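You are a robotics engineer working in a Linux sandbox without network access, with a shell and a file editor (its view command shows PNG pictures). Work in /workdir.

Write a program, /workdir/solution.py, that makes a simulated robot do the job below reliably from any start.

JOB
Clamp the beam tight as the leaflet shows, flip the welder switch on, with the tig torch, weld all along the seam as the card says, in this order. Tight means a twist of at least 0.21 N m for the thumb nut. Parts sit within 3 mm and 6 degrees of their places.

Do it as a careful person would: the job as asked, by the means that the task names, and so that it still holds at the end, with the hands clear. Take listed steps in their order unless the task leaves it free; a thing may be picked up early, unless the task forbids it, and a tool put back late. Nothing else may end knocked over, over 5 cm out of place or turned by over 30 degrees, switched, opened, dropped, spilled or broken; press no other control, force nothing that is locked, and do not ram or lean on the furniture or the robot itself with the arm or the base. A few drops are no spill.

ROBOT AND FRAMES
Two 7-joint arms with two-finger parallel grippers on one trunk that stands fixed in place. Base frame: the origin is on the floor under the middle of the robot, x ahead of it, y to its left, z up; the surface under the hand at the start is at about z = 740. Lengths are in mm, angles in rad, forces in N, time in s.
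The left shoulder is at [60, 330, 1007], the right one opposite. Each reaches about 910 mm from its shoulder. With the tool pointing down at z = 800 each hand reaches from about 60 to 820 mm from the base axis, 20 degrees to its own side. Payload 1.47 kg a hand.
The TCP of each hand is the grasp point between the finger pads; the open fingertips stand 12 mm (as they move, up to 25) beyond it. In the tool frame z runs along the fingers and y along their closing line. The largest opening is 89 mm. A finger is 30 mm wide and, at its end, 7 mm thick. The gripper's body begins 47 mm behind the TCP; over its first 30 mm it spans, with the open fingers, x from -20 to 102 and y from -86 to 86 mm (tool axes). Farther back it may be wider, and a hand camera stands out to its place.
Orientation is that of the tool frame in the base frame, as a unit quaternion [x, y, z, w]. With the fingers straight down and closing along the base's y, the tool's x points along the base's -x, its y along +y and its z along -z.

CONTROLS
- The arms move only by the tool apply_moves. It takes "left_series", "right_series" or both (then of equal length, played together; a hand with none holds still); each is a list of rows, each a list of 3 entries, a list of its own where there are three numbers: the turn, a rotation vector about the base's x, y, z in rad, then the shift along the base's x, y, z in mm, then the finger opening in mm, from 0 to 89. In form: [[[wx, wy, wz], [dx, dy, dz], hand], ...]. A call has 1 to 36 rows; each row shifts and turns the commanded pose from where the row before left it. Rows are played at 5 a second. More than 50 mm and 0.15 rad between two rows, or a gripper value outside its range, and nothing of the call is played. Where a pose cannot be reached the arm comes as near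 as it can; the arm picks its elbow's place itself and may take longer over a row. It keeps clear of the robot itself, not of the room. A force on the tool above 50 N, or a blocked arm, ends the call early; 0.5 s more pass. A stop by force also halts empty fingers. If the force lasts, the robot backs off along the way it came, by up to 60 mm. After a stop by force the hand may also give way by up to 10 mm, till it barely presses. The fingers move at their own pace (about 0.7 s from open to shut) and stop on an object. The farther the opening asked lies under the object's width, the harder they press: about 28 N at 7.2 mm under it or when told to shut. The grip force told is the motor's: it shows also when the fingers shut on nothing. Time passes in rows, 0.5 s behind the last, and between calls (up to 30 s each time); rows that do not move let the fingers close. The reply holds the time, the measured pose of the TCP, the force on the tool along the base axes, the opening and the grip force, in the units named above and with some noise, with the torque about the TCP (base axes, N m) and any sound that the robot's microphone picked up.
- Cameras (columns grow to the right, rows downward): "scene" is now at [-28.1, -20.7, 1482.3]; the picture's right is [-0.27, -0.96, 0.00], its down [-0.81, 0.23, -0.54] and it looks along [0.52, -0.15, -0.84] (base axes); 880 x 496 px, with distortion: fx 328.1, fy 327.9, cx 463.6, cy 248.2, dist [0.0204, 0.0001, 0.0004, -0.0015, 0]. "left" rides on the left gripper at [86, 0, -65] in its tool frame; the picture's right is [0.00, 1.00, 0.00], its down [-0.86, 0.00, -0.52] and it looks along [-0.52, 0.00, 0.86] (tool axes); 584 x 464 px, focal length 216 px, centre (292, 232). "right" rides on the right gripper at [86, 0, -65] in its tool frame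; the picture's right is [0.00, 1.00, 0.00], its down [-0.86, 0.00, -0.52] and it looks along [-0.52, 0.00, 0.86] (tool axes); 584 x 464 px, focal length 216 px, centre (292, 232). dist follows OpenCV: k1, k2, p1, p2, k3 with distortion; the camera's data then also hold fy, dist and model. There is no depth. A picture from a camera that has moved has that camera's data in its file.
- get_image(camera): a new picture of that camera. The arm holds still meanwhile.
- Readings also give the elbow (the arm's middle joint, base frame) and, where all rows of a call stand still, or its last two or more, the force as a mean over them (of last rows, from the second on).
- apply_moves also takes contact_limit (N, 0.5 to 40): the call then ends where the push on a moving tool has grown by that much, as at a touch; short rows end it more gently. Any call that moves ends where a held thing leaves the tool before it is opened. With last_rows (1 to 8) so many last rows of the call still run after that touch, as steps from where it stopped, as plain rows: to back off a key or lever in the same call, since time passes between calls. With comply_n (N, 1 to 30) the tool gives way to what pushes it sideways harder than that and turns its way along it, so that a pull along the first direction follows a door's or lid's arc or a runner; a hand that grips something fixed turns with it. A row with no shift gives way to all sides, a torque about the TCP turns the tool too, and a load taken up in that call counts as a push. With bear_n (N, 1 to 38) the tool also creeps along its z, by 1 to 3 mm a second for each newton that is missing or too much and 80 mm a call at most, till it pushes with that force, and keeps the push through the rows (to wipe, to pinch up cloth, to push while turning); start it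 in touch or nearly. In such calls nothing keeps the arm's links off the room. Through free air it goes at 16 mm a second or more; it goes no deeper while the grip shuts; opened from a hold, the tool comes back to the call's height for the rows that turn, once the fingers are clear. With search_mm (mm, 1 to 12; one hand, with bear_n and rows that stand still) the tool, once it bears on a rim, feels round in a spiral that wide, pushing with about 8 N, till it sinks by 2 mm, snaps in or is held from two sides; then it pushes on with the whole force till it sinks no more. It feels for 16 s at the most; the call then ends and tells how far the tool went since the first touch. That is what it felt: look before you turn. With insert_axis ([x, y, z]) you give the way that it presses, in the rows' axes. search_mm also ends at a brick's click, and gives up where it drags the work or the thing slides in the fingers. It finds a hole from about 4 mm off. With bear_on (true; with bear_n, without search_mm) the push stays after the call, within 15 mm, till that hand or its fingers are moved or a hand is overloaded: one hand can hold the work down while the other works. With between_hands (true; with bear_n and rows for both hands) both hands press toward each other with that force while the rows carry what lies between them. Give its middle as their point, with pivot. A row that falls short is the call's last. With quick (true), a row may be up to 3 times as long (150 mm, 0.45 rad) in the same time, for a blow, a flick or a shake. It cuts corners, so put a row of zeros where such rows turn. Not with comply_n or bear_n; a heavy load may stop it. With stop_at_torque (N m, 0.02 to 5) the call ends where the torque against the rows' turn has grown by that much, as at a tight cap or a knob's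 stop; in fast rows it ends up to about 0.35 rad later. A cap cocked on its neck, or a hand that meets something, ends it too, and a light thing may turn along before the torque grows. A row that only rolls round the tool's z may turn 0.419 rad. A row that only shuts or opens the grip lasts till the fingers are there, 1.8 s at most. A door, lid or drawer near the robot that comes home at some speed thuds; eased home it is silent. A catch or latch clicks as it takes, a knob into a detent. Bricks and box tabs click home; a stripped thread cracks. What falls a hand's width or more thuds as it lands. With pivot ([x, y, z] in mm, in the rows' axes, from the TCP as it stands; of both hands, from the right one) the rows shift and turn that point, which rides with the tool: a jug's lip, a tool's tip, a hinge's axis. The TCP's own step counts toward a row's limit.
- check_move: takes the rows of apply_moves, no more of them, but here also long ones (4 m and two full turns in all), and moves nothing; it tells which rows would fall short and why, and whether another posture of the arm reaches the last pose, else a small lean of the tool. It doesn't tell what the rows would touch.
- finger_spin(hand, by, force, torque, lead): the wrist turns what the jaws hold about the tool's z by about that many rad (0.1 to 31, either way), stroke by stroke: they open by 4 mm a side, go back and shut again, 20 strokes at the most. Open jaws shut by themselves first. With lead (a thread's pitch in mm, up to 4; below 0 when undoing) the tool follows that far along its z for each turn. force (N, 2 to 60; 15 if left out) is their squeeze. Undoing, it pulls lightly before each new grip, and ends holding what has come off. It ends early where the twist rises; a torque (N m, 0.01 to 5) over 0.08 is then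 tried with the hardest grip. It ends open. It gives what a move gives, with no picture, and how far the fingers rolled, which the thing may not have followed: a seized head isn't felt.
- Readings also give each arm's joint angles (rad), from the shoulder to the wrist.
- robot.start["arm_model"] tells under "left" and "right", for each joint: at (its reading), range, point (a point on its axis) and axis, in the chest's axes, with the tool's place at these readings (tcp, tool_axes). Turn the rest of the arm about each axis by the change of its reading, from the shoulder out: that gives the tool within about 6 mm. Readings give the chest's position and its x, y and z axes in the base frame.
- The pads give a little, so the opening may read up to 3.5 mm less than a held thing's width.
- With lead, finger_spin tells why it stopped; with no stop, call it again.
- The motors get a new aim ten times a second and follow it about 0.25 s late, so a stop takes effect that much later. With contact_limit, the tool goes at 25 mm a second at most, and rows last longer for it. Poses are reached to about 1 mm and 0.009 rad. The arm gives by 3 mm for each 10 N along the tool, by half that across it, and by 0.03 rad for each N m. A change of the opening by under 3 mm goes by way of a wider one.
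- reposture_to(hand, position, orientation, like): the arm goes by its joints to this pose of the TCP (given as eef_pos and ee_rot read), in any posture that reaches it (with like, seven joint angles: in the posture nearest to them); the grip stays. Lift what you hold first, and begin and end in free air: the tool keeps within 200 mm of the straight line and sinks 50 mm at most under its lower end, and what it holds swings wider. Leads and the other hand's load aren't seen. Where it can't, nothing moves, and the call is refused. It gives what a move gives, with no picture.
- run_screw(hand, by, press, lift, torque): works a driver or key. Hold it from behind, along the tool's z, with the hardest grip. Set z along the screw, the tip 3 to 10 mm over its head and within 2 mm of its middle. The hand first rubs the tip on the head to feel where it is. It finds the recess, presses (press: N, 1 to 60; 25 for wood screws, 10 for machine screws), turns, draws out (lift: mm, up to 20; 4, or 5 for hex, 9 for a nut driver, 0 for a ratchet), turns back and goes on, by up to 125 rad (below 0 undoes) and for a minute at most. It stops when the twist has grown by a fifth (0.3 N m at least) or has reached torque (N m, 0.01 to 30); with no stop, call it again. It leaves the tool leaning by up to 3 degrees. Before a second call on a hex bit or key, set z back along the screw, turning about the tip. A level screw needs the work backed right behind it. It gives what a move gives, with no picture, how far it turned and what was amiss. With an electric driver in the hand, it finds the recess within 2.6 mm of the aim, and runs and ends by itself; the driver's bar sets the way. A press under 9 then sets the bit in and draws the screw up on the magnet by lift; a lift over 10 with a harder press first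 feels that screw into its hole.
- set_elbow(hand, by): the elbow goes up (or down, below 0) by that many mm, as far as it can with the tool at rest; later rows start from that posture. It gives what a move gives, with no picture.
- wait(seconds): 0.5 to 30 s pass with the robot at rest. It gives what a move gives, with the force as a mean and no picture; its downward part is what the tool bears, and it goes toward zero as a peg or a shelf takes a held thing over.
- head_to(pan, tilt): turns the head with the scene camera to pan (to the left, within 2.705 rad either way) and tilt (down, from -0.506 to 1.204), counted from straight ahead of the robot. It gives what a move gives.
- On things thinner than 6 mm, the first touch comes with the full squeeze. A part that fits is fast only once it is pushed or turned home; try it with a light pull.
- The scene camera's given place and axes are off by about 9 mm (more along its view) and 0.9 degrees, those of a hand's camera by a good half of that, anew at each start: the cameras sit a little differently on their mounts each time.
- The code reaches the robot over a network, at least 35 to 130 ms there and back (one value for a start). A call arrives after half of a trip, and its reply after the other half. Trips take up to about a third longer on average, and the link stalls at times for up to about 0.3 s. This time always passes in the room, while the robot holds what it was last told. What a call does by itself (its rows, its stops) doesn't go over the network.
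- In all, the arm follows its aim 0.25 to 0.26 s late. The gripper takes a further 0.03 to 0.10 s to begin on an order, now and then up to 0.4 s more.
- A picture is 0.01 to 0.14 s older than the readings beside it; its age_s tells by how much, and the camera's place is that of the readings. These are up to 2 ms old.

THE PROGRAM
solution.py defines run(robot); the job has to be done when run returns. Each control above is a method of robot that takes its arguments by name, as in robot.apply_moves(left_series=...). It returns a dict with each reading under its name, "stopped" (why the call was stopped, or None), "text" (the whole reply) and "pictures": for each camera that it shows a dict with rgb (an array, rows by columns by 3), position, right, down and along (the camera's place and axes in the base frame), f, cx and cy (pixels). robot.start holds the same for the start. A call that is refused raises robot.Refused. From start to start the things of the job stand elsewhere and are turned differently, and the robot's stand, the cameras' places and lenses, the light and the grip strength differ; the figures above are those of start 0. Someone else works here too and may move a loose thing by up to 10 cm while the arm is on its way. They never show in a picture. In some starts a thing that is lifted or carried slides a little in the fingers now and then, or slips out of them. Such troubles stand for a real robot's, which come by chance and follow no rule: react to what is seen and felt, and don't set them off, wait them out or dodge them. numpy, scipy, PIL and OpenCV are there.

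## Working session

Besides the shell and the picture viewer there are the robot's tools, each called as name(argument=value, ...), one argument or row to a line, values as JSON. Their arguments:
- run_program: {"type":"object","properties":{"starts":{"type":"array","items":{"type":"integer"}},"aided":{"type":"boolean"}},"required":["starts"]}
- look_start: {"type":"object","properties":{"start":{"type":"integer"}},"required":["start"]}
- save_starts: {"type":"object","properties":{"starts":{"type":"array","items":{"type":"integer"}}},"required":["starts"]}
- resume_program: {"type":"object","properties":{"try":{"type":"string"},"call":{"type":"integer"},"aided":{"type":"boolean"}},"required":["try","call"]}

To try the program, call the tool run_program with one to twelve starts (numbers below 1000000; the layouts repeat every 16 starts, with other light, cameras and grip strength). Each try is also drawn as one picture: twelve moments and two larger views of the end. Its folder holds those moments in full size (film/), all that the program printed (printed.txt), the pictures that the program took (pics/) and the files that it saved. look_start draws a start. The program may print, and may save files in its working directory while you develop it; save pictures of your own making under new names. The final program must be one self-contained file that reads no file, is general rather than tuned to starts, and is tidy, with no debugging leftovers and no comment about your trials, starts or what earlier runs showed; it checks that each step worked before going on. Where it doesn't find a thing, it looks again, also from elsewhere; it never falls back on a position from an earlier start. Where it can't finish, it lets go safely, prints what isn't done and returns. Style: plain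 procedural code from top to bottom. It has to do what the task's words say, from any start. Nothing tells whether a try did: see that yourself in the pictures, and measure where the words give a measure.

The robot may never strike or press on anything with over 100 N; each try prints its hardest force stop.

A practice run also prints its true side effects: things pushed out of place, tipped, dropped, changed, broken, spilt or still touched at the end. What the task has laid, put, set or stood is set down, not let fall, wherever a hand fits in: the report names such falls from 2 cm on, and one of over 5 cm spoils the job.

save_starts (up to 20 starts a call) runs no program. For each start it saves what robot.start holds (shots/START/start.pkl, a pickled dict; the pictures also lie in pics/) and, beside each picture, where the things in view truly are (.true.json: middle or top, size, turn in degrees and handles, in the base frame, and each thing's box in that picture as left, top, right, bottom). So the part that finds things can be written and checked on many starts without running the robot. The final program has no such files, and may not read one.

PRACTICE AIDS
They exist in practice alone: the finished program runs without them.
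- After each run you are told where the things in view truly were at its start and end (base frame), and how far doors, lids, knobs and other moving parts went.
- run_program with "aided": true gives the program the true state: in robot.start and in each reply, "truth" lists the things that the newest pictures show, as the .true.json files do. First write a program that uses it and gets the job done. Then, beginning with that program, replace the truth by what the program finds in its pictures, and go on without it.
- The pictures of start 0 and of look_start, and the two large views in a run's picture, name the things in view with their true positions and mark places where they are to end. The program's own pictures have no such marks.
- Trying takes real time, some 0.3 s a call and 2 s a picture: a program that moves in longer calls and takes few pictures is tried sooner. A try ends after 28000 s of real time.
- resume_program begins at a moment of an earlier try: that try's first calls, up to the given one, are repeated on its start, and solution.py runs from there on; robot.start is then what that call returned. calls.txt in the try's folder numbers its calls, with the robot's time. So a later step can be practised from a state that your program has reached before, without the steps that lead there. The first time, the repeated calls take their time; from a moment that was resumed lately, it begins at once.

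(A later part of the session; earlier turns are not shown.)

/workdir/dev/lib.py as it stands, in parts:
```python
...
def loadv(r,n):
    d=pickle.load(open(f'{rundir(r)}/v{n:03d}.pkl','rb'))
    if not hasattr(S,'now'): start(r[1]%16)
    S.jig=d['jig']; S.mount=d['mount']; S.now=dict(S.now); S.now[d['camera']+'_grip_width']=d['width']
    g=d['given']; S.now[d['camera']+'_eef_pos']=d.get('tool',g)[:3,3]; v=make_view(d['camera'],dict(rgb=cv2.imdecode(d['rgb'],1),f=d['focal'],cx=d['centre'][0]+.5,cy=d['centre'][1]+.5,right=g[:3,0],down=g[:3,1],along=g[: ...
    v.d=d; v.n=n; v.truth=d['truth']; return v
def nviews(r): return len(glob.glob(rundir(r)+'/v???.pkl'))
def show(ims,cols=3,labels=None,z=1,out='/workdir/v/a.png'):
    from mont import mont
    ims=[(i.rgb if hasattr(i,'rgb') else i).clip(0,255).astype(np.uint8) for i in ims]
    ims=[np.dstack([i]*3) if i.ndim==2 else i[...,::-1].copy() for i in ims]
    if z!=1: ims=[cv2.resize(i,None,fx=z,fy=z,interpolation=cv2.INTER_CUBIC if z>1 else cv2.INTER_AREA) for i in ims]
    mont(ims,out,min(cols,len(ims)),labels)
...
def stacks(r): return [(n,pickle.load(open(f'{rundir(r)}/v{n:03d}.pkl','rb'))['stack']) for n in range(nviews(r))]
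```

run_program(
  starts=[411,402,404,406,407,408,409,410,415,428],
)

```text
start 411: the program ran to its end; ended at 830 s after 459 calls; force stops 0; side effects: none; picture: runs/028_start411/film.png
truly, at the start (base frame, mm): long box tube middle [702.0, 121.0, 752.0], turned 90.0 degrees; run-off piece middle [375.0, 178.0, 752.0], turned 78.0 degrees; clamp strap middle [366.0, 405.0, 747.0], turned 90.0 degrees; long box tube middle [437.0, 144.0, 752.0], turned -93.0 degrees; run-off piece middle [396.0, 514.0, 752.0], turned 120.0 degrees; clamp strap middle [473.0, 479.0, 747.0], turned 76.0 degrees; thumb nut middle [467.0, 575.0, 748.0], turned -46.0 degrees; thumb nut middle [590.0, 436.0, 748.0], turned 118.0 degrees; welder switch middle [500.0, -310.0, 791.0], turned to 0.0 degrees (shut 0.0, open 90.0); tig torch middle [474.0, -195.0, 804.0], turned 0.0 degrees; beam jig middle [565.0, 130.0, 772.0], turned -90.0 degrees
truly, at the end (base frame, mm): long box tube middle [578.0, 131.0, 764.0], turned 90.0 degrees; run-off piece middle [565.0, -83.0, 764.0], turned 1.0 degrees; clamp strap middle [524.0, 130.0, 784.0], turned 90.0 degrees; long box tube middle [552.0, 131.0, 764.0], turned -90.0 degrees; run-off piece middle [565.0, 344.0, 764.0], turned -180.0 degrees; clamp strap middle [608.0, 130.0, 784.0], turned 90.0 degrees; thumb nut middle [523.0, 130.0, 799.0], turned -75.0 degrees; thumb nut middle [607.0, 130.0, 799.0], turned 59.0 degrees; welder switch middle [500.0, -310.0, 791.0], turned to 90.0 degrees (shut 0.0, open 90.0); tig torch middle [474.0, -196.0, 804.0], turned 0.0 degrees; beam jig middle [565.0, 130.0, 772.0], turned -90.0 degrees
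truly, parts that move: welder switch turns from 0 (shut) to 90 (open) degrees: 0 at the start, 0 to 90 on the way, 90 at the end
The beam is clamped tight, the welder is on and the seam is welded.
END robot time 829.5 calls 459 views 64 real 919 wall 00:50:21

start 402: the program ran to its end; ended at 795 s after 442 calls; force stops 0; side effects: none; picture: runs/028_start402/film.png
truly, at the start (base frame, mm): long box tube middle [319.0, -35.0, 752.0], turned -89.0 degrees; run-off piece middle [469.0, 366.0, 752.0], turned -96.0 degrees; clamp strap middle [346.0, 251.0, 747.0], turned 42.0 degrees; long box tube middle [389.0, -61.0, 752.0], turned -86.0 degrees; run-off piece middle [562.0, 271.0, 752.0], turned 153.0 degrees; clamp strap middle [475.0, 232.0, 747.0], turned 132.0 degrees; thumb nut middle [709.0, -73.0, 748.0], turned -123.0 degrees; thumb nut middle [625.0, 237.0, 748.0], turned -151.0 degrees; welder switch middle [450.0, -510.0, 791.0], turned to 0.0 degrees (shut 0.0, open 90.0); tig torch middle [424.0, -395.0, 804.0], turned 0.0 degrees; beam jig middle [515.0, -70.0, 772.0], turned -90.0 degrees
truly, at the end (base frame, mm): long box tube middle [503.0, -69.0, 764.0], turned -90.0 degrees; run-off piece middle [515.0, 144.0, 764.0], turned -180.0 degrees; clamp strap middle [473.0, -69.0, 784.0], turned 90.0 degrees; long box tube middle [528.0, -69.0, 764.0], turned -90.0 degrees; run-off piece middle [515.0, -283.0, 764.0], turned 0.0 degrees; clamp strap middle [557.0, -70.0, 784.0], turned 90.0 degrees; thumb nut middle [473.0, -70.0, 799.0], turned -124.0 degrees; thumb nut middle [557.0, -70.0, 799.0], turned 178.0 degrees; welder switch middle [450.0, -510.0, 791.0], turned to 90.0 degrees (shut 0.0, open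 90.0); tig torch middle [425.0, -396.0, 804.0], turned 0.0 degrees; beam jig middle [515.0, -70.0, 772.0], turned -90.0 degrees; lock cap middle [355.0, 790.0, 748.0], turned -90.0 degrees; brass bush middle [420.0, 830.0, 747.0], turned -90.0 degrees
truly, parts that move: welder switch turns from 0 (shut) to 90 (open) degrees: 0 at the start, 0 to 90 on the way, 90 at the end
The beam is clamped tight, the welder is on and the seam is welded.
END robot time 794.5 calls 442 views 64 real 871 wall 00:50:12

start 404: the program ran to its end; ended at 804 s after 455 calls; force stops 0; side effects: none; picture: runs/028_start404/film.png
truly, at the start (base frame, mm): long box tube middle [256.0, 81.0, 752.0], turned -99.0 degrees; run-off piece middle [555.0, 526.0, 752.0], turned -40.0 degrees; clamp strap middle [632.0, 214.0, 747.0], turned -180.0 degrees; long box tube middle [344.0, 156.0, 752.0], turned -88.0 degrees; run-off piece middle [291.0, 455.0, 752.0], turned -88.0 degrees; clamp strap middle [334.0, 621.0, 747.0], turned -11.0 degrees; thumb nut middle [363.0, 542.0, 748.0], turned 24.0 degrees; thumb nut middle [407.0, 452.0, 748.0], turned -134.0 degrees; welder switch middle [400.0, -310.0, 791.0], turned to 0.0 degrees (shut 0.0, open 90.0); tig torch middle [374.0, -195.0, 804.0], turned 0.0 degrees; beam jig middle [465.0, 130.0, 772.0], turned -90.0 degrees; tig lead middle [625.0, -226.0, 755.0]
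truly, at the end (base frame, mm): long box tube middle [453.0, 131.0, 764.0], turned -90.0 degrees; run-off piece middle [464.0, -83.0, 764.0], turned 0.0 degrees; clamp strap middle [507.0, 131.0, 784.0], turned -90.0 degrees; long box tube middle [478.0, 130.0, 764.0], turned -90.0 degrees; run-off piece middle [464.0, 344.0, 764.0], turned -180.0 degrees; clamp strap middle [424.0, 131.0, 784.0], turned -90.0 degrees; thumb nut middle [423.0, 130.0, 799.0], turned -72.0 degrees; thumb nut middle [507.0, 130.0, 799.0], turned -170.0 degrees; welder switch middle [400.0, -310.0, 791.0], turned to 90.0 degrees (shut 0.0, open 90.0); tig torch middle [372.0, -195.0, 804.0], turned 0.0 degrees; beam jig middle [465.0, 130.0, 772.0], turned -90.0 degrees
truly, parts that move: welder switch turns from 0 (shut) to 90 (open) degrees: 0 at the start, 0 to 90 on the way, 90 at the end
The beam is clamped tight, the welder is on and the seam is welded.
END robot time 803.9 calls 455 views 61 real 941 wall 00:50:15

start 406: the program ran to its end; ended at 779 s after 439 calls; force stops 0; side effects: none; picture: runs/028_start406/film.png
truly, at the start (base frame, mm): long box tube middle [271.0, -44.0, 752.0], turned -96.0 degrees; run-off piece middle [541.0, 369.0, 752.0], turned -83.0 degrees; clamp strap middle [368.0, 301.0, 747.0], turned 137.0 degrees; long box tube middle [344.0, -2.0, 752.0], turned -93.0 degrees; run-off piece middle [345.0, 442.0, 752.0], turned 108.0 degrees; clamp strap middle [538.0, 294.0, 747.0], turned -39.0 degrees; thumb nut middle [344.0, 365.0, 748.0], turned -80.0 degrees; thumb nut middle [443.0, 377.0, 748.0], turned 73.0 degrees; welder switch middle [400.0, -460.0, 791.0], turned to 0.0 degrees (shut 0.0, open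 90.0); tig torch middle [374.0, -345.0, 804.0], turned 0.0 degrees; beam jig middle [465.0, -20.0, 772.0], turned -90.0 degrees; tig lead middle [625.0, -376.0, 755.0]
truly, at the end (base frame, mm): long box tube middle [452.0, -19.0, 764.0], turned -90.0 degrees; run-off piece middle [466.0, -234.0, 764.0], turned -180.0 degrees; clamp strap middle [423.0, -20.0, 784.0], turned 90.0 degrees; long box tube middle [478.0, -19.0, 764.0], turned -90.0 degrees; run-off piece middle [465.0, 194.0, 764.0], turned -180.0 degrees; clamp strap middle [507.0, -20.0, 784.0], turned -90.0 degrees; thumb nut middle [423.0, -20.0, 799.0], turned -113.0 degrees; thumb nut middle [507.0, -20.0, 799.0], turned 42.0 degrees; welder switch middle [400.0, -460.0, 791.0], turned to 89.8 degrees (shut 0.0, open 90.0); tig torch middle [374.0, -344.0, 804.0], turned 0.0 degrees; beam jig middle [465.0, -20.0, 772.0], turned -90.0 degrees; brass bush middle [370.0, 880.0, 747.0], turned -90.0 degrees; end plate middle [450.0, 845.0, 766.0], turned 0.0 degrees
truly, parts that move: welder switch turns from 0 (shut) to 90 (open) degrees: 0 at the start, 0 to 89.8 on the way, 89.8 at the end
The beam is clamped tight, the welder is on and the seam is welded.
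END robot time 778.8 calls 439 views 64 real 881 wall 00:50:21

start 407: the program ran to its end; ended at 831 s after 457 calls; force stops 0; side effects: none; picture: runs/028_start407/film.png
truly, at the start (base frame, mm): long box tube middle [333.0, -249.0, 752.0], turned -94.0 degrees; run-off piece middle [433.0, 260.0, 752.0], turned 88.0 degrees; clamp strap middle [389.0, 172.0, 747.0], turned 159.0 degrees; long box tube middle [398.0, -212.0, 752.0], turned -87.0 degrees; run-off piece middle [453.0, 146.0, 752.0], turned 120.0 degrees; clamp strap middle [683.0, 23.0, 747.0], turned -113.0 degrees; thumb nut middle [551.0, 238.0, 748.0], turned -147.0 degrees; thumb nut middle [619.0, 58.0, 748.0], turned -95.0 degrees; welder switch middle [450.0, -660.0, 791.0], turned to 0.0 degrees (shut 0.0, open 90.0); tig torch middle [424.0, -545.0, 804.0], turned 0.0 degrees; beam jig middle [515.0, -220.0, 772.0], turned -90.0 degrees
truly, at the end (base frame, mm): long box tube middle [503.0, -221.0, 764.0], turned -90.0 degrees; run-off piece middle [515.0, -6.0, 764.0], turned 0.0 degrees; clamp strap middle [472.0, -220.0, 784.0], turned 90.0 degrees; long box tube middle [528.0, -221.0, 764.0], turned -90.0 degrees; run-off piece middle [515.0, -434.0, 764.0], turned -180.0 degrees; clamp strap middle [558.0, -220.0, 784.0], turned -90.0 degrees; thumb nut middle [473.0, -220.0, 799.0], turned 174.0 degrees; thumb nut middle [557.0, -220.0, 799.0], turned -144.0 degrees; welder switch middle [450.0, -660.0, 791.0], turned to 90.0 degrees (shut 0.0, open 90.0); tig torch middle [426.0, -546.0, 804.0], turned 0.0 degrees; beam jig middle [515.0, -220.0, 772.0], turned -90.0 degrees; lock cap middle [355.0, 640.0, 748.0], turned -90.0 degrees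; brass bush middle [420.0, 680.0, 747.0], turned -90.0 degrees
truly, parts that move: welder switch turns from 0 (shut) to 90 (open) degrees: 0 at the start, 0 to 90 on the way, 90 at the end
The beam is clamped tight, the welder is on and the seam is welded.
END robot time 830.5 calls 457 views 61 real 929 wall 00:50:33

start 408: the program ran to its end; ended at 834 s after 454 calls; force stops 0; side effects: none; picture: runs/028_start408/film.png
truly, at the start (base frame, mm): long box tube middle [356.0, -65.0, 752.0], turned -97.0 degrees; run-off piece middle [416.0, 302.0, 752.0], turned -18.0 degrees; clamp strap middle [370.0, 364.0, 747.0], turned 166.0 degrees; long box tube middle [426.0, -203.0, 752.0], turned 89.0 degrees; run-off piece middle [610.0, 206.0, 752.0], turned -104.0 degrees; clamp strap middle [478.0, 188.0, 747.0], turned 23.0 degrees; thumb nut middle [376.0, 210.0, 748.0], turned -150.0 degrees; thumb nut middle [306.0, 232.0, 748.0], turned -94.0 degrees; welder switch middle [450.0, -560.0, 791.0], turned to 0.0 degrees (shut 0.0, open 90.0); tig torch middle [424.0, -445.0, 804.0], turned 0.0 degrees; beam jig middle [515.0, -120.0, 772.0], turned -90.0 degrees; tig lead middle [674.0, -476.0, 755.0]
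truly, at the end (base frame, mm): long box tube middle [528.0, -119.0, 764.0], turned -90.0 degrees; run-off piece middle [515.0, 94.0, 764.0], turned 0.0 degrees; clamp strap middle [473.0, -120.0, 784.0], turned 90.0 degrees; long box tube middle [502.0, -119.0, 764.0], turned 90.0 degrees; run-off piece middle [515.0, -334.0, 764.0], turned 0.0 degrees; clamp strap middle [558.0, -121.0, 784.0], turned 90.0 degrees; thumb nut middle [557.0, -120.0, 799.0], turned 180.0 degrees; thumb nut middle [473.0, -120.0, 799.0], turned -126.0 degrees; welder switch middle [450.0, -560.0, 791.0], turned to 90.0 degrees (shut 0.0, open 90.0); tig torch middle [424.0, -445.0, 804.0], turned 0.0 degrees; beam jig middle [515.0, -120.0, 772.0], turned -90.0 degrees; lock cap middle [355.0, 740.0, 748.0], turned -90.0 degrees; brass bush middle [420.0, 780.0, 747.0], turned -90.0 degrees
truly, parts that move: welder switch turns from 0 (shut) to 90 (open) degrees: 0 at the start, 0 to 90 on the way, 90 at the end
The beam is clamped tight, the welder is on and the seam is welded.
END robot time 834.4 calls 454 views 64 real 944 wall 00:50:18

start 409: the program ran to its end; ended at 790 s after 442 calls; force stops 0; side effects: none; picture: runs/028_start409/film.png
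truly, at the start (base frame, mm): long box tube middle [375.0, -10.0, 752.0], turned -84.0 degrees; run-off piece middle [410.0, 260.0, 752.0], turned -163.0 degrees; clamp strap middle [531.0, 338.0, 747.0], turned 141.0 degrees; long box tube middle [455.0, 17.0, 752.0], turned -89.0 degrees; run-off piece middle [452.0, 505.0, 752.0], turned -167.0 degrees; clamp strap middle [463.0, 324.0, 747.0], turned -125.0 degrees; thumb nut middle [601.0, 345.0, 748.0], turned -1.0 degrees; thumb nut middle [581.0, 425.0, 748.0], turned -123.0 degrees; welder switch middle [500.0, -410.0, 791.0], turned to 0.0 degrees (shut 0.0, open 90.0); tig torch middle [474.0, -295.0, 804.0], turned 0.0 degrees; beam jig middle [565.0, 30.0, 772.0], turned -90.0 degrees
truly, at the end (base frame, mm): long box tube middle [552.0, 30.0, 764.0], turned -90.0 degrees; run-off piece middle [565.0, -183.0, 764.0], turned 180.0 degrees; clamp strap middle [607.0, 30.0, 784.0], turned 90.0 degrees; long box tube middle [578.0, 31.0, 764.0], turned -90.0 degrees; run-off piece middle [565.0, 244.0, 764.0], turned 180.0 degrees; clamp strap middle [523.0, 30.0, 784.0], turned -90.0 degrees; thumb nut middle [607.0, 30.0, 799.0], turned -35.0 degrees; thumb nut middle [523.0, 30.0, 799.0], turned -153.0 degrees; welder switch middle [500.0, -410.0, 791.0], turned to 90.0 degrees (shut 0.0, open 90.0); tig torch middle [474.0, -295.0, 804.0], turned 1.0 degrees; beam jig middle [565.0, 30.0, 772.0], turned -90.0 degrees
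truly, parts that move: welder switch turns from 0 (shut) to 90 (open) degrees: 0 at the start, 0 to 90 on the way, 90 at the end
The beam is clamped tight, the welder is on and the seam is welded.
END robot time 789.9 calls 442 views 61 real 878 wall 00:49:42

start 410: the program ran to its end; ended at 789 s after 454 calls; force stops 0; side effects: none; picture: runs/028_start410/film.png
truly, at the start (base frame, mm): long box tube middle [274.0, -21.0, 752.0], turned -84.0 degrees; run-off piece middle [447.0, 452.0, 752.0], turned -168.0 degrees; clamp strap middle [574.0, 267.0, 747.0], turned 159.0 degrees; long box tube middle [352.0, 56.0, 752.0], turned -87.0 degrees; run-off piece middle [259.0, 400.0, 752.0], turned -139.0 degrees; clamp strap middle [414.0, 360.0, 747.0], turned 134.0 degrees; thumb nut middle [543.0, 454.0, 748.0], turned 54.0 degrees; thumb nut middle [647.0, 102.0, 748.0], turned -61.0 degrees; welder switch middle [400.0, -410.0, 791.0], turned to 0.0 degrees (shut 0.0, open 90.0); tig torch middle [374.0, -295.0, 804.0], turned 0.0 degrees; beam jig middle [465.0, 30.0, 772.0], turned -90.0 degrees; tig lead middle [625.0, -326.0, 755.0]
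truly, at the end (base frame, mm): long box tube middle [452.0, 31.0, 764.0], turned -90.0 degrees; run-off piece middle [465.0, -182.0, 764.0], turned -179.0 degrees; clamp strap middle [507.0, 30.0, 784.0], turned -90.0 degrees; long box tube middle [478.0, 31.0, 764.0], turned -90.0 degrees; run-off piece middle [465.0, 244.0, 764.0], turned 180.0 degrees; clamp strap middle [422.0, 30.0, 784.0], turned 90.0 degrees; thumb nut middle [423.0, 30.0, 799.0], turned 7.0 degrees; thumb nut middle [507.0, 30.0, 799.0], turned -96.0 degrees; welder switch middle [400.0, -410.0, 791.0], turned to 90.0 degrees (shut 0.0, open 90.0); tig torch middle [457.0, -76.0, 787.0], turned -76.0 degrees; beam jig middle [465.0, 30.0, 772.0], turned -90.0 degrees; lock cap middle [305.0, 890.0, 748.0], turned -90.0 degrees
truly, parts that move: welder switch turns from 0 (shut) to 90 (open) degrees: 0 at the start, 0 to 90 on the way, 90 at the end
Stopped because the torch in its rest can't be found. Not done: welding the seam.
END robot time 788.9 calls 454 views 57 real 874 wall 00:49:08

start 415: the program ran to its end; ended at 821 s after 455 calls; force stops 0; side effects: none; picture: runs/028_start415/film.png
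truly, at the start (base frame, mm): long box tube middle [296.0, -89.0, 752.0], turned -92.0 degrees; run-off piece middle [579.0, 263.0, 752.0], turned -125.0 degrees; clamp strap middle [635.0, 359.0, 747.0], turned 59.0 degrees; long box tube middle [376.0, -84.0, 752.0], turned -92.0 degrees; run-off piece middle [312.0, 221.0, 752.0], turned 124.0 degrees; clamp strap middle [640.0, -56.0, 747.0], turned -138.0 degrees; thumb nut middle [435.0, 252.0, 748.0], turned 88.0 degrees; thumb nut middle [338.0, 299.0, 748.0], turned -87.0 degrees; welder switch middle [450.0, -560.0, 791.0], turned to 0.0 degrees (shut 0.0, open 90.0); tig torch middle [424.0, -445.0, 804.0], turned 0.0 degrees; beam jig middle [515.0, -120.0, 772.0], turned -90.0 degrees; tig lead middle [674.0, -476.0, 755.0]
truly, at the end (base frame, mm): long box tube middle [503.0, -119.0, 764.0], turned -90.0 degrees; run-off piece middle [515.0, 94.0, 764.0], turned 180.0 degrees; clamp strap middle [474.0, -120.0, 784.0], turned 90.0 degrees; long box tube middle [528.0, -119.0, 764.0], turned -90.0 degrees; run-off piece middle [516.0, -334.0, 764.0], turned 180.0 degrees; clamp strap middle [558.0, -120.0, 784.0], turned -90.0 degrees; thumb nut middle [557.0, -120.0, 799.0], turned 37.0 degrees; thumb nut middle [473.0, -120.0, 799.0], turned -178.0 degrees; welder switch middle [450.0, -560.0, 791.0], turned to 90.0 degrees (shut 0.0, open 90.0); tig torch middle [425.0, -446.0, 804.0], turned 0.0 degrees; beam jig middle [515.0, -120.0, 772.0], turned -90.0 degrees
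truly, parts that move: welder switch turns from 0 (shut) to 90 (open) degrees: 0 at the start, 0 to 90 on the way, 90 at the end
The beam is clamped tight, the welder is on and the seam is welded.
END robot time 821.0 calls 455 views 61 real 914 wall 00:50:19

start 428: the program ran to its end; ended at 1164 s after 620 calls; force stops 0; side effects: none; picture: runs/028_start428/film.png
truly, at the start (base frame, mm): long box tube middle [588.0, -12.0, 752.0], turned 88.0 degrees; run-off piece middle [878.0, 197.0, 752.0], turned -51.0 degrees; clamp strap middle [698.0, 325.0, 747.0], turned -79.0 degrees; long box tube middle [648.0, 27.0, 752.0], turned -89.0 degrees; run-off piece middle [563.0, 380.0, 752.0], turned 138.0 degrees; clamp strap middle [580.0, 233.0, 747.0], turned -136.0 degrees; thumb nut middle [770.0, 317.0, 748.0], turned 113.0 degrees; thumb nut middle [617.0, 482.0, 748.0], turned 53.0 degrees; welder switch middle [700.0, -410.0, 791.0], turned to 0.0 degrees (shut 0.0, open 90.0); tig torch middle [674.0, -295.0, 804.0], turned 0.0 degrees; beam jig middle [765.0, 30.0, 772.0], turned -90.0 degrees
truly, at the end (base frame, mm): long box tube middle [753.0, 30.0, 764.0], turned 90.0 degrees; run-off piece middle [765.0, 244.0, 764.0], turned 0.0 degrees; clamp strap middle [724.0, 30.0, 784.0], turned -90.0 degrees; long box tube middle [778.0, 31.0, 764.0], turned -90.0 degrees; run-off piece middle [765.0, -184.0, 764.0], turned 0.0 degrees; clamp strap middle [808.0, 30.0, 784.0], turned 90.0 degrees; thumb nut middle [807.0, 30.0, 799.0], turned 104.0 degrees; thumb nut middle [723.0, 30.0, 799.0], turned 23.0 degrees; welder switch middle [700.0, -410.0, 791.0], turned to 90.0 degrees (shut 0.0, open 90.0); tig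 torch middle [676.0, -296.0, 804.0], turned 0.0 degrees; beam jig middle [765.0, 30.0, 772.0], turned -90.0 degrees
truly, parts that move: welder switch turns from 0 (shut) to 90 (open) degrees: 0 at the start, 0 to 90 on the way, 90 at the end
The beam is clamped tight, the welder is on and the seam is welded.
END robot time 1164.0 calls 620 views 63 real 1351 wall 00:57:06
```

```bash
cd /workdir; dev/tw 028 | sed 's/FNone//g; s/TTrue//g; s/,-0\. / /g; s/F<[^>]*>/F/g; s/  */ /g'; awk '/plan_weld/{f++} f>=2' runs/028_start410/log.txt | cut -c1-200 | grep -v "find_torch \[" | head -40; cd dev; cat > t36.py <<'E'
from lib import *
r=(28,410); st=stacks(r); n=nviews(r)
N=[k for k,s in st if 'take' in s][-1]
V=[loadv(r,k) for k in list(range(N,N+6))+[n-6,n-1]]
show(V,4,[str(v.n) for v in V],z=.75)
E
python3 t36.py
```

```text
402/ s1.5,-1.0 s1.5,-1.0 z102.7 s1.5,-1.4 s1.5,-0.7 z86.5 F U[[80 -200]] s0.5,-0.3 s1.,-2.1 z101.8 s0.5,-1.0 s0.5,-0.7 z86. F U[[-120 -200]] s1.75 s1.25 z102.4 s1.25 s1.75 z85.6 F U[] 
404/ s-0.25,-0.8 s0.,-1.1 z105. s-0.25,-0.8 s0.,-1.1 z88.6 F U[[80 -200]] s0. s0. z101.7 s0.25 s0. z95. z85.1 F U[[-120 -200]] s-1.5 s-1.5 z102.7 s-1.25 s-1.5 z97.1 z96. F U[] 
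406/ s0. s0.,-0.3 z101.6 s0.5,-1.7 s0. z85.9 F U[[80 -200]] s-0.25 s0.5,-1.7 z101.6 s-0.5 s-0.25 z86.2 F U[[-120 -200]] s-0.5,-0.7 s-1.,-0.7 z102.6 s-1.,-0.7 s-0.75,-0.3 z86.6 F U[] 
407/ s-1.5,-0.3 s-1.75 z102.4 s-1.75,-0.3 s-1.5 z85.9 F U[[80 -200]] s-1. s-1.25,-0.3 z101.5 s-1.5 s-1. z95.4 z85.1 F U[[-120 -200]] s-1.5 s-1.75 z101. s-1.75 s-1.5 z85.7 F U[] 
408/ s-1. s-1.25 z102.6 s-0.75,-1.0 s-1. z85.6 F U[[80 -200]] s-0.5 s-0.5,-0.3 z102. s-0.5 s-0.25 z85.1 F U[[-120 -200]] s-0.75 s-1. z101.9 s-1. s-0.75 z85.3 F U[] 
409/ s-0.5,-0.3 s-0.75,-0.7 z103.8 s-0.25,-1.0 s-0.5,-0.3 z86.1 F U[[80 -200]] s-2.,-0.7 s-2.25,-0.3 z101.9 s-2.,-1.0 s-2.25,-0.3 z86.1 F U[[-120 -200]] s-0.75,-1.4 s-1.,-1.4 z103.2 s-1.,-1.4 s-0.75,-1.4 z87.4 F U[] 
410/ s-0.25,-1.0 s0.5,-2.9 z102.9 s0.5,-2.9 s0.,-1.4 z86.4 F U[[80 -200]] s-0.75,-2.1 s-1.5,-19.7 z120.3 z413.2 s-1.75 
411/ s-0.75 s-0.25 z96.1 s-0.25 s5.5,-4.4 z89.8 F U[[80 -200]] s3.25,-0.8 s3.,-0.8 z103.7 s3.25,-0.8 s3.25,-0.8 z88.4 F U[[-120 -200]] s3. s3.25,-0.4 z104.9 s3.25,-0.4 s3.75,-7.4 z95.1 F U[] 
415/ s-0.25 s-0.5 z101.6 s-0.5 s-0.25 z95.4 z85.4 F U[[80 -200]] s-0.25 s0.75,-2.5 z103.2 s-0.5 s0.,-0.3 z86.6 F U[[-120 -200]] s-0.25,-0.3 s-1. z102. s-0.75,-0.7 s-0.25,-0.3 z86.6 F U[] 
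428/ s0.,-0.5 s-0.5,-0.2 z99.2 s0.5,-5.2 s2.,-15.8 z101. F U[[130 -200]] s0.75 s0.75 z100.4 s0.75 s0.5 z87.9 F U[[-120 -200]] s2.75 s2.5 z103.4 s2.5 s2.5 z87.2 F U[] 
 653.9  plan_weld -> {right 0.23} 
 666.4   close_on {right 0.23} -> True 
 666.4  take {right 0.23} -> True 
 667.5   torch_slide V42 <0.0 0.0 9.9|0.0 0.0 -0.0> -> [-0.75  0.   -2.16] 
 672.9   carry {right 0.23} <0.4 -29.0 101.3|90.0 0.0 0.0> -> True 
 674.0   torch_slide V43 <0.0 0.0 9.9|0.0 0.0 -0.0> -> [ -1.5    0.   -19.72] 
 683.4   #382 ['stopped in row 28 (right hand): CONTACT'] F [-0.1, 0.5, -2.1] T [-0.02, 0.0, 0.03] w 20.0 at [  0.12 -27.81 120.3 ]
 697.9   #383 ['stopped in row 9 (right hand): the held thing left the tool'] F [0.6, -0.6, 0.0] T [-0.02, -0.02, 0.01] w 36.1 at [-260.48  672.49  413.2 ] q [-1.06 -0.23 -0.12  1.75 -0.03  1.62  0.03
 698.9  run_bead {right 0.23} 80.00 -200.00 -> None 
 700.0   torch_slide V44 <0.0 0.0 9.9|0.0 0.0 -0.0> -> [-1.75  0.   -0.  ] 
 702.5  put_torch_back {right 0.23} <-77.8 -325.2 76.0|-179.9 0.0 0.0> -> None 
```

View /workdir/v/a.png

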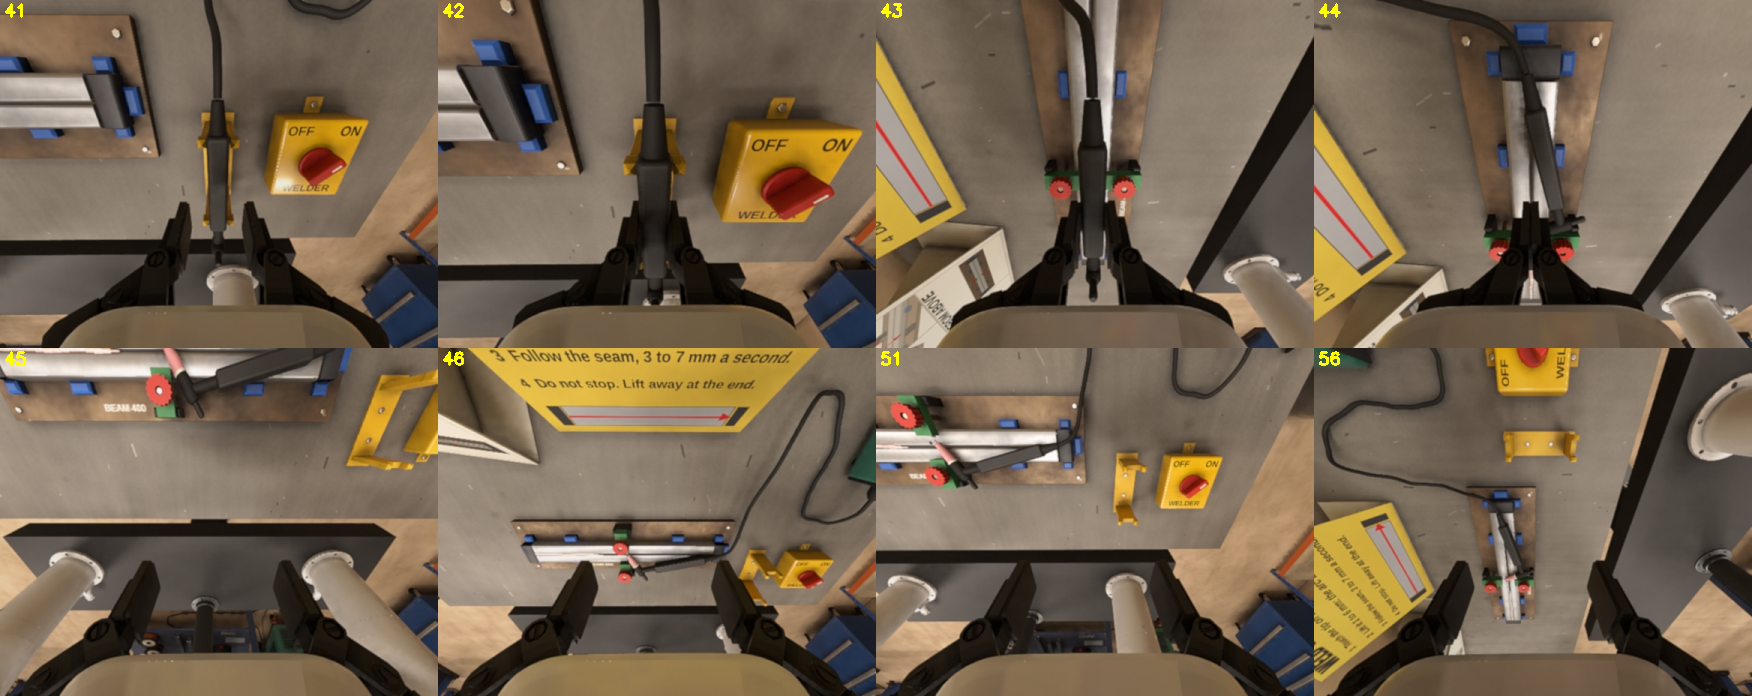

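```bash
cd /workdir; ls; ls src dev; cp -r src dev/src_028; cat src/09*.py
```

```text
__pycache__
build.sh
dev
dump.py
pics
runs
shots
solution.py
src
start0
v
dev:
bead.py
beads.pkl
cal6.npy
cut.py
drop.py
dv.py
e1.py
e2.py
e3.py
e30.py
e31.py
e32.py
e33.py
e34.py
e4.py
ev
good_016.py
held.py
lg
lib.py
log.py
mkres.py
mont.py
nutyaw.py
res.py
slide.py
src_016
src_024
strip.py
sub.py
survey.py
survey2.py
t.py
t1.py
t10.py
t11.py
t12.py
t13.py
t14.py
t2.py
t20.py
t21.py
t22.py
t23.py
t24.py
t25.py
t26.py
t27.py
t28.py
t29.py
t3.py
t30.py
t31.py
t32.py
t33.py
t34.py
t35.py
t36.py
t4.py
t5.py
t6.py
t7.py
t8.py
t9.py
tbead.py
tcal.py
tfind.py
tipy.py
tlean.py
torchviews.pkl
tplan.py
tplan2.py
tri.py
tsw.py
tw
wander.py
weldpre.py
xlib.py

src:
01_head.py
02_geom.py
03_robot.py
04_plan.py
05_vision.py
06_jig.py
07_find.py
08_handle.py
09_finish.py
10_run.py
# ---------------------------------------------------------------- the thumb nuts

def clockwise_arc(start, centre, angle, turn_step, lead=0.0):
    """Poses that turn the tool about the vertical through the centre, sinking by the lead for each turn."""
    count = max(1, math.ceil(abs(angle) / turn_step))
    return [shifted(turned(start, -part * UP, centre), -lead * part / (2 * math.pi) * UP)
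            for part in angle * np.arange(1, count + 1) / count]


def turn_clockwise(hand, centre, angle, turn_step, torque, lead=0.0):
    """Turn the hand by the angle, or till the torque has grown that much. Returns how far it went."""
    start, before = S.aim[hand], winding(hand, tool(hand), joints(hand)[6])
    if play(hand, clockwise_arc(start, centre, angle, turn_step, lead), turn_step=0.41, stop_at_torque=torque):
        return angle
    rough = before - winding(hand, tool(hand), joints(hand)[6])
    return rough + wrapped(lean_and_heading(start)[1] - lean_and_heading(tool(hand))[1] - rough)


def plan_strokes(nut):
    """The hand, grasp and first heading that give the nut the longest comfortable stroke."""
    (holds, hold_costs), step, plans = grasps("nut"), math.pi / 16, []
    frames = np.array([nut.pose @ pose(turn=-index * step * UP) for index in range(32)])
    for hand in HANDS:
        ratings = rate_grasps(hand, frames, holds, 40, obstacles(nut), 2)
        for hold, hold_cost, costs, windings in zip(holds, hold_costs, *ratings):
            goes_on = (np.maximum(costs, np.roll(costs, -1)) < 2.5) & (np.abs(windings - np.roll(windings, -1)) < 0.5)
            for first in np.flatnonzero(goes_on & ~np.roll(goes_on, 1)):
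                stroke = step * np.roll(goes_on, -first).argmin()
                plans.append(SimpleNamespace(part=nut, hand=hand, grasp=hold, source=frames[first], opening=40,
                                             stroke=stroke, cost=10 / stroke + hold_cost + 0.3 * S.parked[hand]))
    if not plans:
        raise RuntimeError("a thumb nut is out of reach")
    return min(plans, key=lambda plan: plan.cost)


def tighten(nut):
    """Spin the nut down stroke by stroke, then twist it slowly till it bears the torque twice running.

    Where the pads slide round the nut before that, the torque is eased, but never below the least allowed.
    """
    plan, centre = plan_strokes(nut), nut.pose[:3, 3]
    hand, pace = plan.hand, 0.4 if plan.grasp[2, 2] < -0.999 else 0.14
    if not (travel(hand, backed_off(plan.source @ plan.grasp), plan.opening) and close_on(plan)):
        raise RuntimeError("a thumb nut can't be gripped")
    stops, total, torque = 0, 0.0, FULL_TORQUE
    while holding(plan) and total < 60:
        if stops:
            angle = turn_clockwise(hand, centre, min(plan.stroke, 1.4), 0.04, torque)
        else:
            angle = turn_clockwise(hand, centre, plan.stroke, pace, 0.16, THREAD_PITCH)
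        total += max(angle, 0.3)
        if "torque" in str(S.now["stopped"]):
            stops += 1
        elif stops:
            stops, torque = 0, max(LEAST_TORQUE, 0.85 * torque)
        if stops == 3:
            break
        height = max(STRAP_TOP, THREAD_START - THREAD_PITCH * total / (2 * math.pi)) + SIZE["nut"][2] / 2
        plan.source = shifted(plan.source, (height - in_jig(plan.source)[2]) * UP)
        grip(hand, plan.opening)
        play(hand, clockwise_arc(S.aim[hand], centre, -angle, pace) + [plan.source @ plan.grasp], turn_step=0.41)
        grip(hand, 0)
    let_go(plan)
    if stops < 3 or THREAD_PITCH * total / (2 * math.pi) < (THREAD_START - STRAP_TOP) / 2:
        raise RuntimeError("a thumb nut won't come down tight")


def tighten_nuts():
    for nut in [part for part in S.parts if part.kind == "nut"]:
        tighten(nut)


# ---------------------------------------------------------------- the switch

def switch_heading(view):
    """Which way the white line on top of the switch's bar points, from the jig's x axis."""
    lines = np.array([[(x, y, SIZE["switch"][2] / 2) for x in range(8, 16)] for y in (0, -3.5, 3.5)])
    headings = np.radians(np.arange(-180, 180, 2))
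    points = np.array([mapped(pose(S.switch.pose[:3, 3], yaw * UP), lines) for yaw in yaw_of(S.jig) + headings])
    blue = sampled(view.rgb[..., 2], project(view, points)).mean(2)
    return headings[gaussian_filter1d(blue[:, 0] - blue[:, 1:].max(1), 2, mode="wrap").argmax()]


def switch_on():
    """Turn the bar a quarter turn, so that its mark points from OFF on the left to ON on the right."""
    upright = pose(S.switch.pose[:3, 3], yaw_of(S.jig) * UP)
    plan = plan_move(S.switch, upright, upright)
    if plan.cost == math.inf:
        raise RuntimeError("the switch is out of reach")
    hand, middle = plan.hand, plan.target
    for _ in range(4):
        if not travel(hand, backed_off(middle @ plan.grasp), 45):
            continue
        heading = switch_heading(look(hand))
        if abs(heading + math.pi / 4) < 0.15:
            return
        plan.source, plan.opening = middle @ pose(turn=heading * UP), 45
        if play(hand, [backed_off(plan.source @ plan.grasp)]) and close_on(plan):
            turn_clockwise(hand, middle[:3, 3], heading + math.pi / 4 + 0.12, 0.05, 0.3)
            let_go(plan)
            S.switch.pose = upright
    raise RuntimeError("the switch won't turn to ON")


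# ---------------------------------------------------------------- the weld

def torch_on_seam(y, height, attitude):
    """The torch's pose with its tip that high over the seam.

    Its attitude (heading, pitch, roll) is the given one at the left end and eases to upright at the right.
    """
    upright = np.array([math.pi / 2, 0, 0])
    angles = upright + (attitude - upright) * (y + SEAM_END) / (2 * SEAM_END)
    return S.jig @ pose((0.4, y, BEAM_TOP + height), Rotation.from_euler("ZYX", angles).as_rotvec()) @ pose(-TORCH_TIP)


def plan_weld():
    """The hand, grasp and attitude that take the torch from its rest all along the seam with the least strain."""
    points, (holds, hold_costs), plans = obstacles(S.torch), grasps("torch"), []
    attitudes = np.radians(list(itertools.product(range(40, 91, 10), (0, -5), range(-24, 25, 8))))
    frames = np.array([S.torch.pose] + [torch_on_seam(SEAM_END, 0, attitude) for attitude in attitudes])
    for hand in HANDS:
        costs, windings = rate_grasps(hand, frames, holds, 42, points, 8)
        costs = (costs[:, :1] + costs[:, 1:] + hold_costs[:, None] + np.abs(attitudes - [math.pi / 2, 0, 0]) @ [2, 4, 3]
                 + 2 * S.parked[hand] + np.where(np.abs(windings[:, 1:] - windings[:, :1]) < math.pi, 0, np.inf))
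        plans += [SimpleNamespace(part=S.torch, hand=hand, grasp=holds[h], source=S.torch.pose, opening=42,
                                  attitude=attitudes[a], cost=costs[h, a]) for h, a in np.argwhere(np.isfinite(costs))]
    tall = points[points[:, 2] > S.jig[2, 3] + BEAM_TOP + 3]
    for plan in sorted(plans, key=lambda plan: plan.cost):
        way = np.array([torch_on_seam(y, 0, plan.attitude) for y in np.linspace(SEAM_END, -SEAM_END, 21)])
        if (pose_costs(plan.hand, way @ plan.grasp, 20, points, 8).max() < 4
                and all(room_round("torch", frame, tall) > 2 for frame in way)):
            plan.first_grasp = plan.grasp
            return plan
    raise RuntimeError("the torch can't reach along the seam")


def first_bright_line(view, frame, lines):
    """Which of the lines, given in that frame, lies where the picture goes from dark to bright."""
    shade = np.median(sampled(view.rgb, project(view, mapped(frame, lines))).max(2), 1)
    return gaussian_filter1d(np.sqrt(shade), 4, order=1, mode="nearest").argmax()


def torch_slide(view, grasp):
    """How far the held torch has slid forward, by its handle's rear edge, and down, by how broad that looks."""
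    held, halves, slides = view.tool @ inverse(grasp), np.arange(5, 13, 0.1), np.arange(-13, 15, 0.25)
    sides = np.array([[(x, y, 5) for x in range(-52, -41)] for y in halves])
    breadth = sum(halves[first_bright_line(view, held, sides * [1, side, 1])] for side in (-1, 1))
    sag = (mapped(inverse(held), view.given[:3, 3])[2] - 5) * max(0, SIZE["torch"][1] / breadth - 1)
    rears = [[(HANDLE_REAR + slide, y, 9 - sag) for y in range(-4, 5)] for slide in slides]
    return np.array([slides[first_bright_line(view, held, rears)], 0, -sag])


def torch_in_hand(plan):
    """See how the torch sits in the fingers, and allow for it. True if they still hold it."""
    slide = torch_slide(look(plan.hand), plan.first_grasp)
    if length(slide) < GRIP_DEPTH["torch"]:
        plan.grasp = pose(-slide) @ plan.first_grasp
    return holding(plan)


def carry_torch(plan, goal):
    return torch_in_hand(plan) and carry(plan, goal) and torch_in_hand(plan)


def run_bead(plan, start, end):
    """Touch the tip on the seam, lift it to strike the arc, follow the seam without a stop, and lift away.

    A pause between calls would be a stop, so all of it is one call. Its rows last long enough because
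    the idle hand moves too, and under a contact limit no hand goes faster than 25 mm a second.
    """
    hand, idle = plan.hand, OTHER[plan.hand]
    count = math.ceil((start - end - 9.5) / (2 * WELDING_SPEED))
    stations = np.append(start - 1.5, np.linspace(start - 10, end - 0.5, count + 1))
    ready = torch_on_seam(stations[0], 7, plan.attitude)
    if not (carry_torch(plan, ready) and play(hand, [ready @ plan.grasp], step=3, contact_limit=2)):
        return
    if not feel(hand, -17 * UP, 1.5, speed=2.5):
        return
    touch = in_jig(held_pose(plan) @ pose(TORCH_TIP))[2] - BEAM_TOP
    height = np.clip(ARC_LENGTH, touch + 4.6, touch + 5.7)
    way = [S.aim[hand]] + [torch_on_seam(y, height, plan.attitude) @ plan.grasp for y in stations]
    way.append(shifted(way[-1], 25 * UP))
    seconds = -np.diff(stations) / ([STARTING_SPEED] + count * [WELDING_SPEED])
    strides = np.r_[0, 25 * seconds * np.resize([1, 1, -1, -1], len(seconds)), 0]
    command("apply_moves", contact_limit=8, last_rows=1,
            **{hand + "_series": [row(*step_between(a, b), 0) for a, b in zip(way, way[1:])],
               idle + "_series": [row(stride * UP, 0 * UP, S.opening[idle]) for stride in strides]})
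    aside, S.aim = S.aim[idle], {one: tool(one) for one in HANDS}
    play(idle, [aside])


def put_torch_back(plan, rest):
    """Feel the torch straight down into its rest, more firmly where it catches on a prong, and let it go."""
    if carry_torch(plan, rest):
        play(plan.hand, [shifted(rest @ plan.grasp, 22 * UP)], step=5, contact_limit=6)
        for limit in (6, 14):
            height = held_pose(plan)[2, 3] - rest[2, 3]
            if height > 4:
                feel(plan.hand, -(height + 9) * UP, limit, speed=10)
    elif holding(plan):
        raise RuntimeError("the torch can't be brought back to its rest")
    let_go(plan)


def find_torch_again(hand):
    """See how the torch lies in its rest, from both sides, since from above its head hides the cup."""
    views = []
    for side in (160, -170):
        views += look_at(hand, mapped(S.torch.pose, (40, side, -TORCH_REST)), 275, yaw_of(S.jig) + math.pi)
    S.torch.pose = search("the torch in its rest", find_torch, views)


def ridge_width(views, y):
    """How wide the bead's bright ridge is between its two dark borders at that place.

    A bare groove is one dark line; where glare leaves nothing dark, the groove is filled.
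    """
    points = mapped(S.jig, [[(x, y + dy / 2, BEAM_TOP) for dy in range(-6, 7)] for x in np.arange(-12, 12, 0.3)])
    showing = nearest_views(views, points.mean((0, 1)))
    if not showing:
        raise RuntimeError("the bead can't be looked over")
    profile = sampled(showing[0].rgb, project(showing[0], points)).mean((1, 2))
    shade = profile[18:62] / (1 + np.median(np.r_[profile[:18], profile[62:]]))
    borders, traits = find_peaks(-shade, prominence=0.06)
    if len(borders) < 2:
        return RIDGE_WIDTH * (shade.min() > 0.5)
    near, far = np.sort(borders[np.argsort(-traits["prominences"])[:2]])
    ridge, foot = shade[near:far], np.linspace(shade[near], shade[far], far - near)
    return 0.3 * (4 * (ridge - foot) / (ridge.max() - foot) - 1.5).clip(0, 1).sum()


def unwelded_stretches():
    """The stretches of the seam, each from its left end to its right, where the bead is thin or missing."""
    views = []
    for y in (-135, 0, 135):
        target = on_jig(0, y, BEAM_TOP)[:3, 3]
        views += look_at(nearer_hand(target), target, 170, yaw_of(S.jig) + math.pi)
    widths = np.array([ridge_width(views, y) for y in np.arange(SEAM_END - 5, -SEAM_END, -10)])
    usual = np.median(np.r_[RIDGE_WIDTH, widths[widths > 0.75 * RIDGE_WIDTH]])
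    wanting = widths < 0.68 * usual
    return (SEAM_END - 10 * np.flatnonzero(np.diff(np.r_[0, wanting, 0]))).reshape(-1, 2).tolist()


def weld():
    """Weld from left to right, look the bead over, and go back to any stretch that was missed."""
    stretches, rest = [(SEAM_END, -SEAM_END)], S.torch.pose
    for _ in range(10):
        plan = plan_weld()
        if take(plan):
            for start, end in stretches:
                run_bead(plan, start, end)
            put_torch_back(plan, rest)
        find_torch_again(plan.hand)
        stretches = unwelded_stretches()
        if not stretches:
            return
    raise RuntimeError("the bead has gaps")
```

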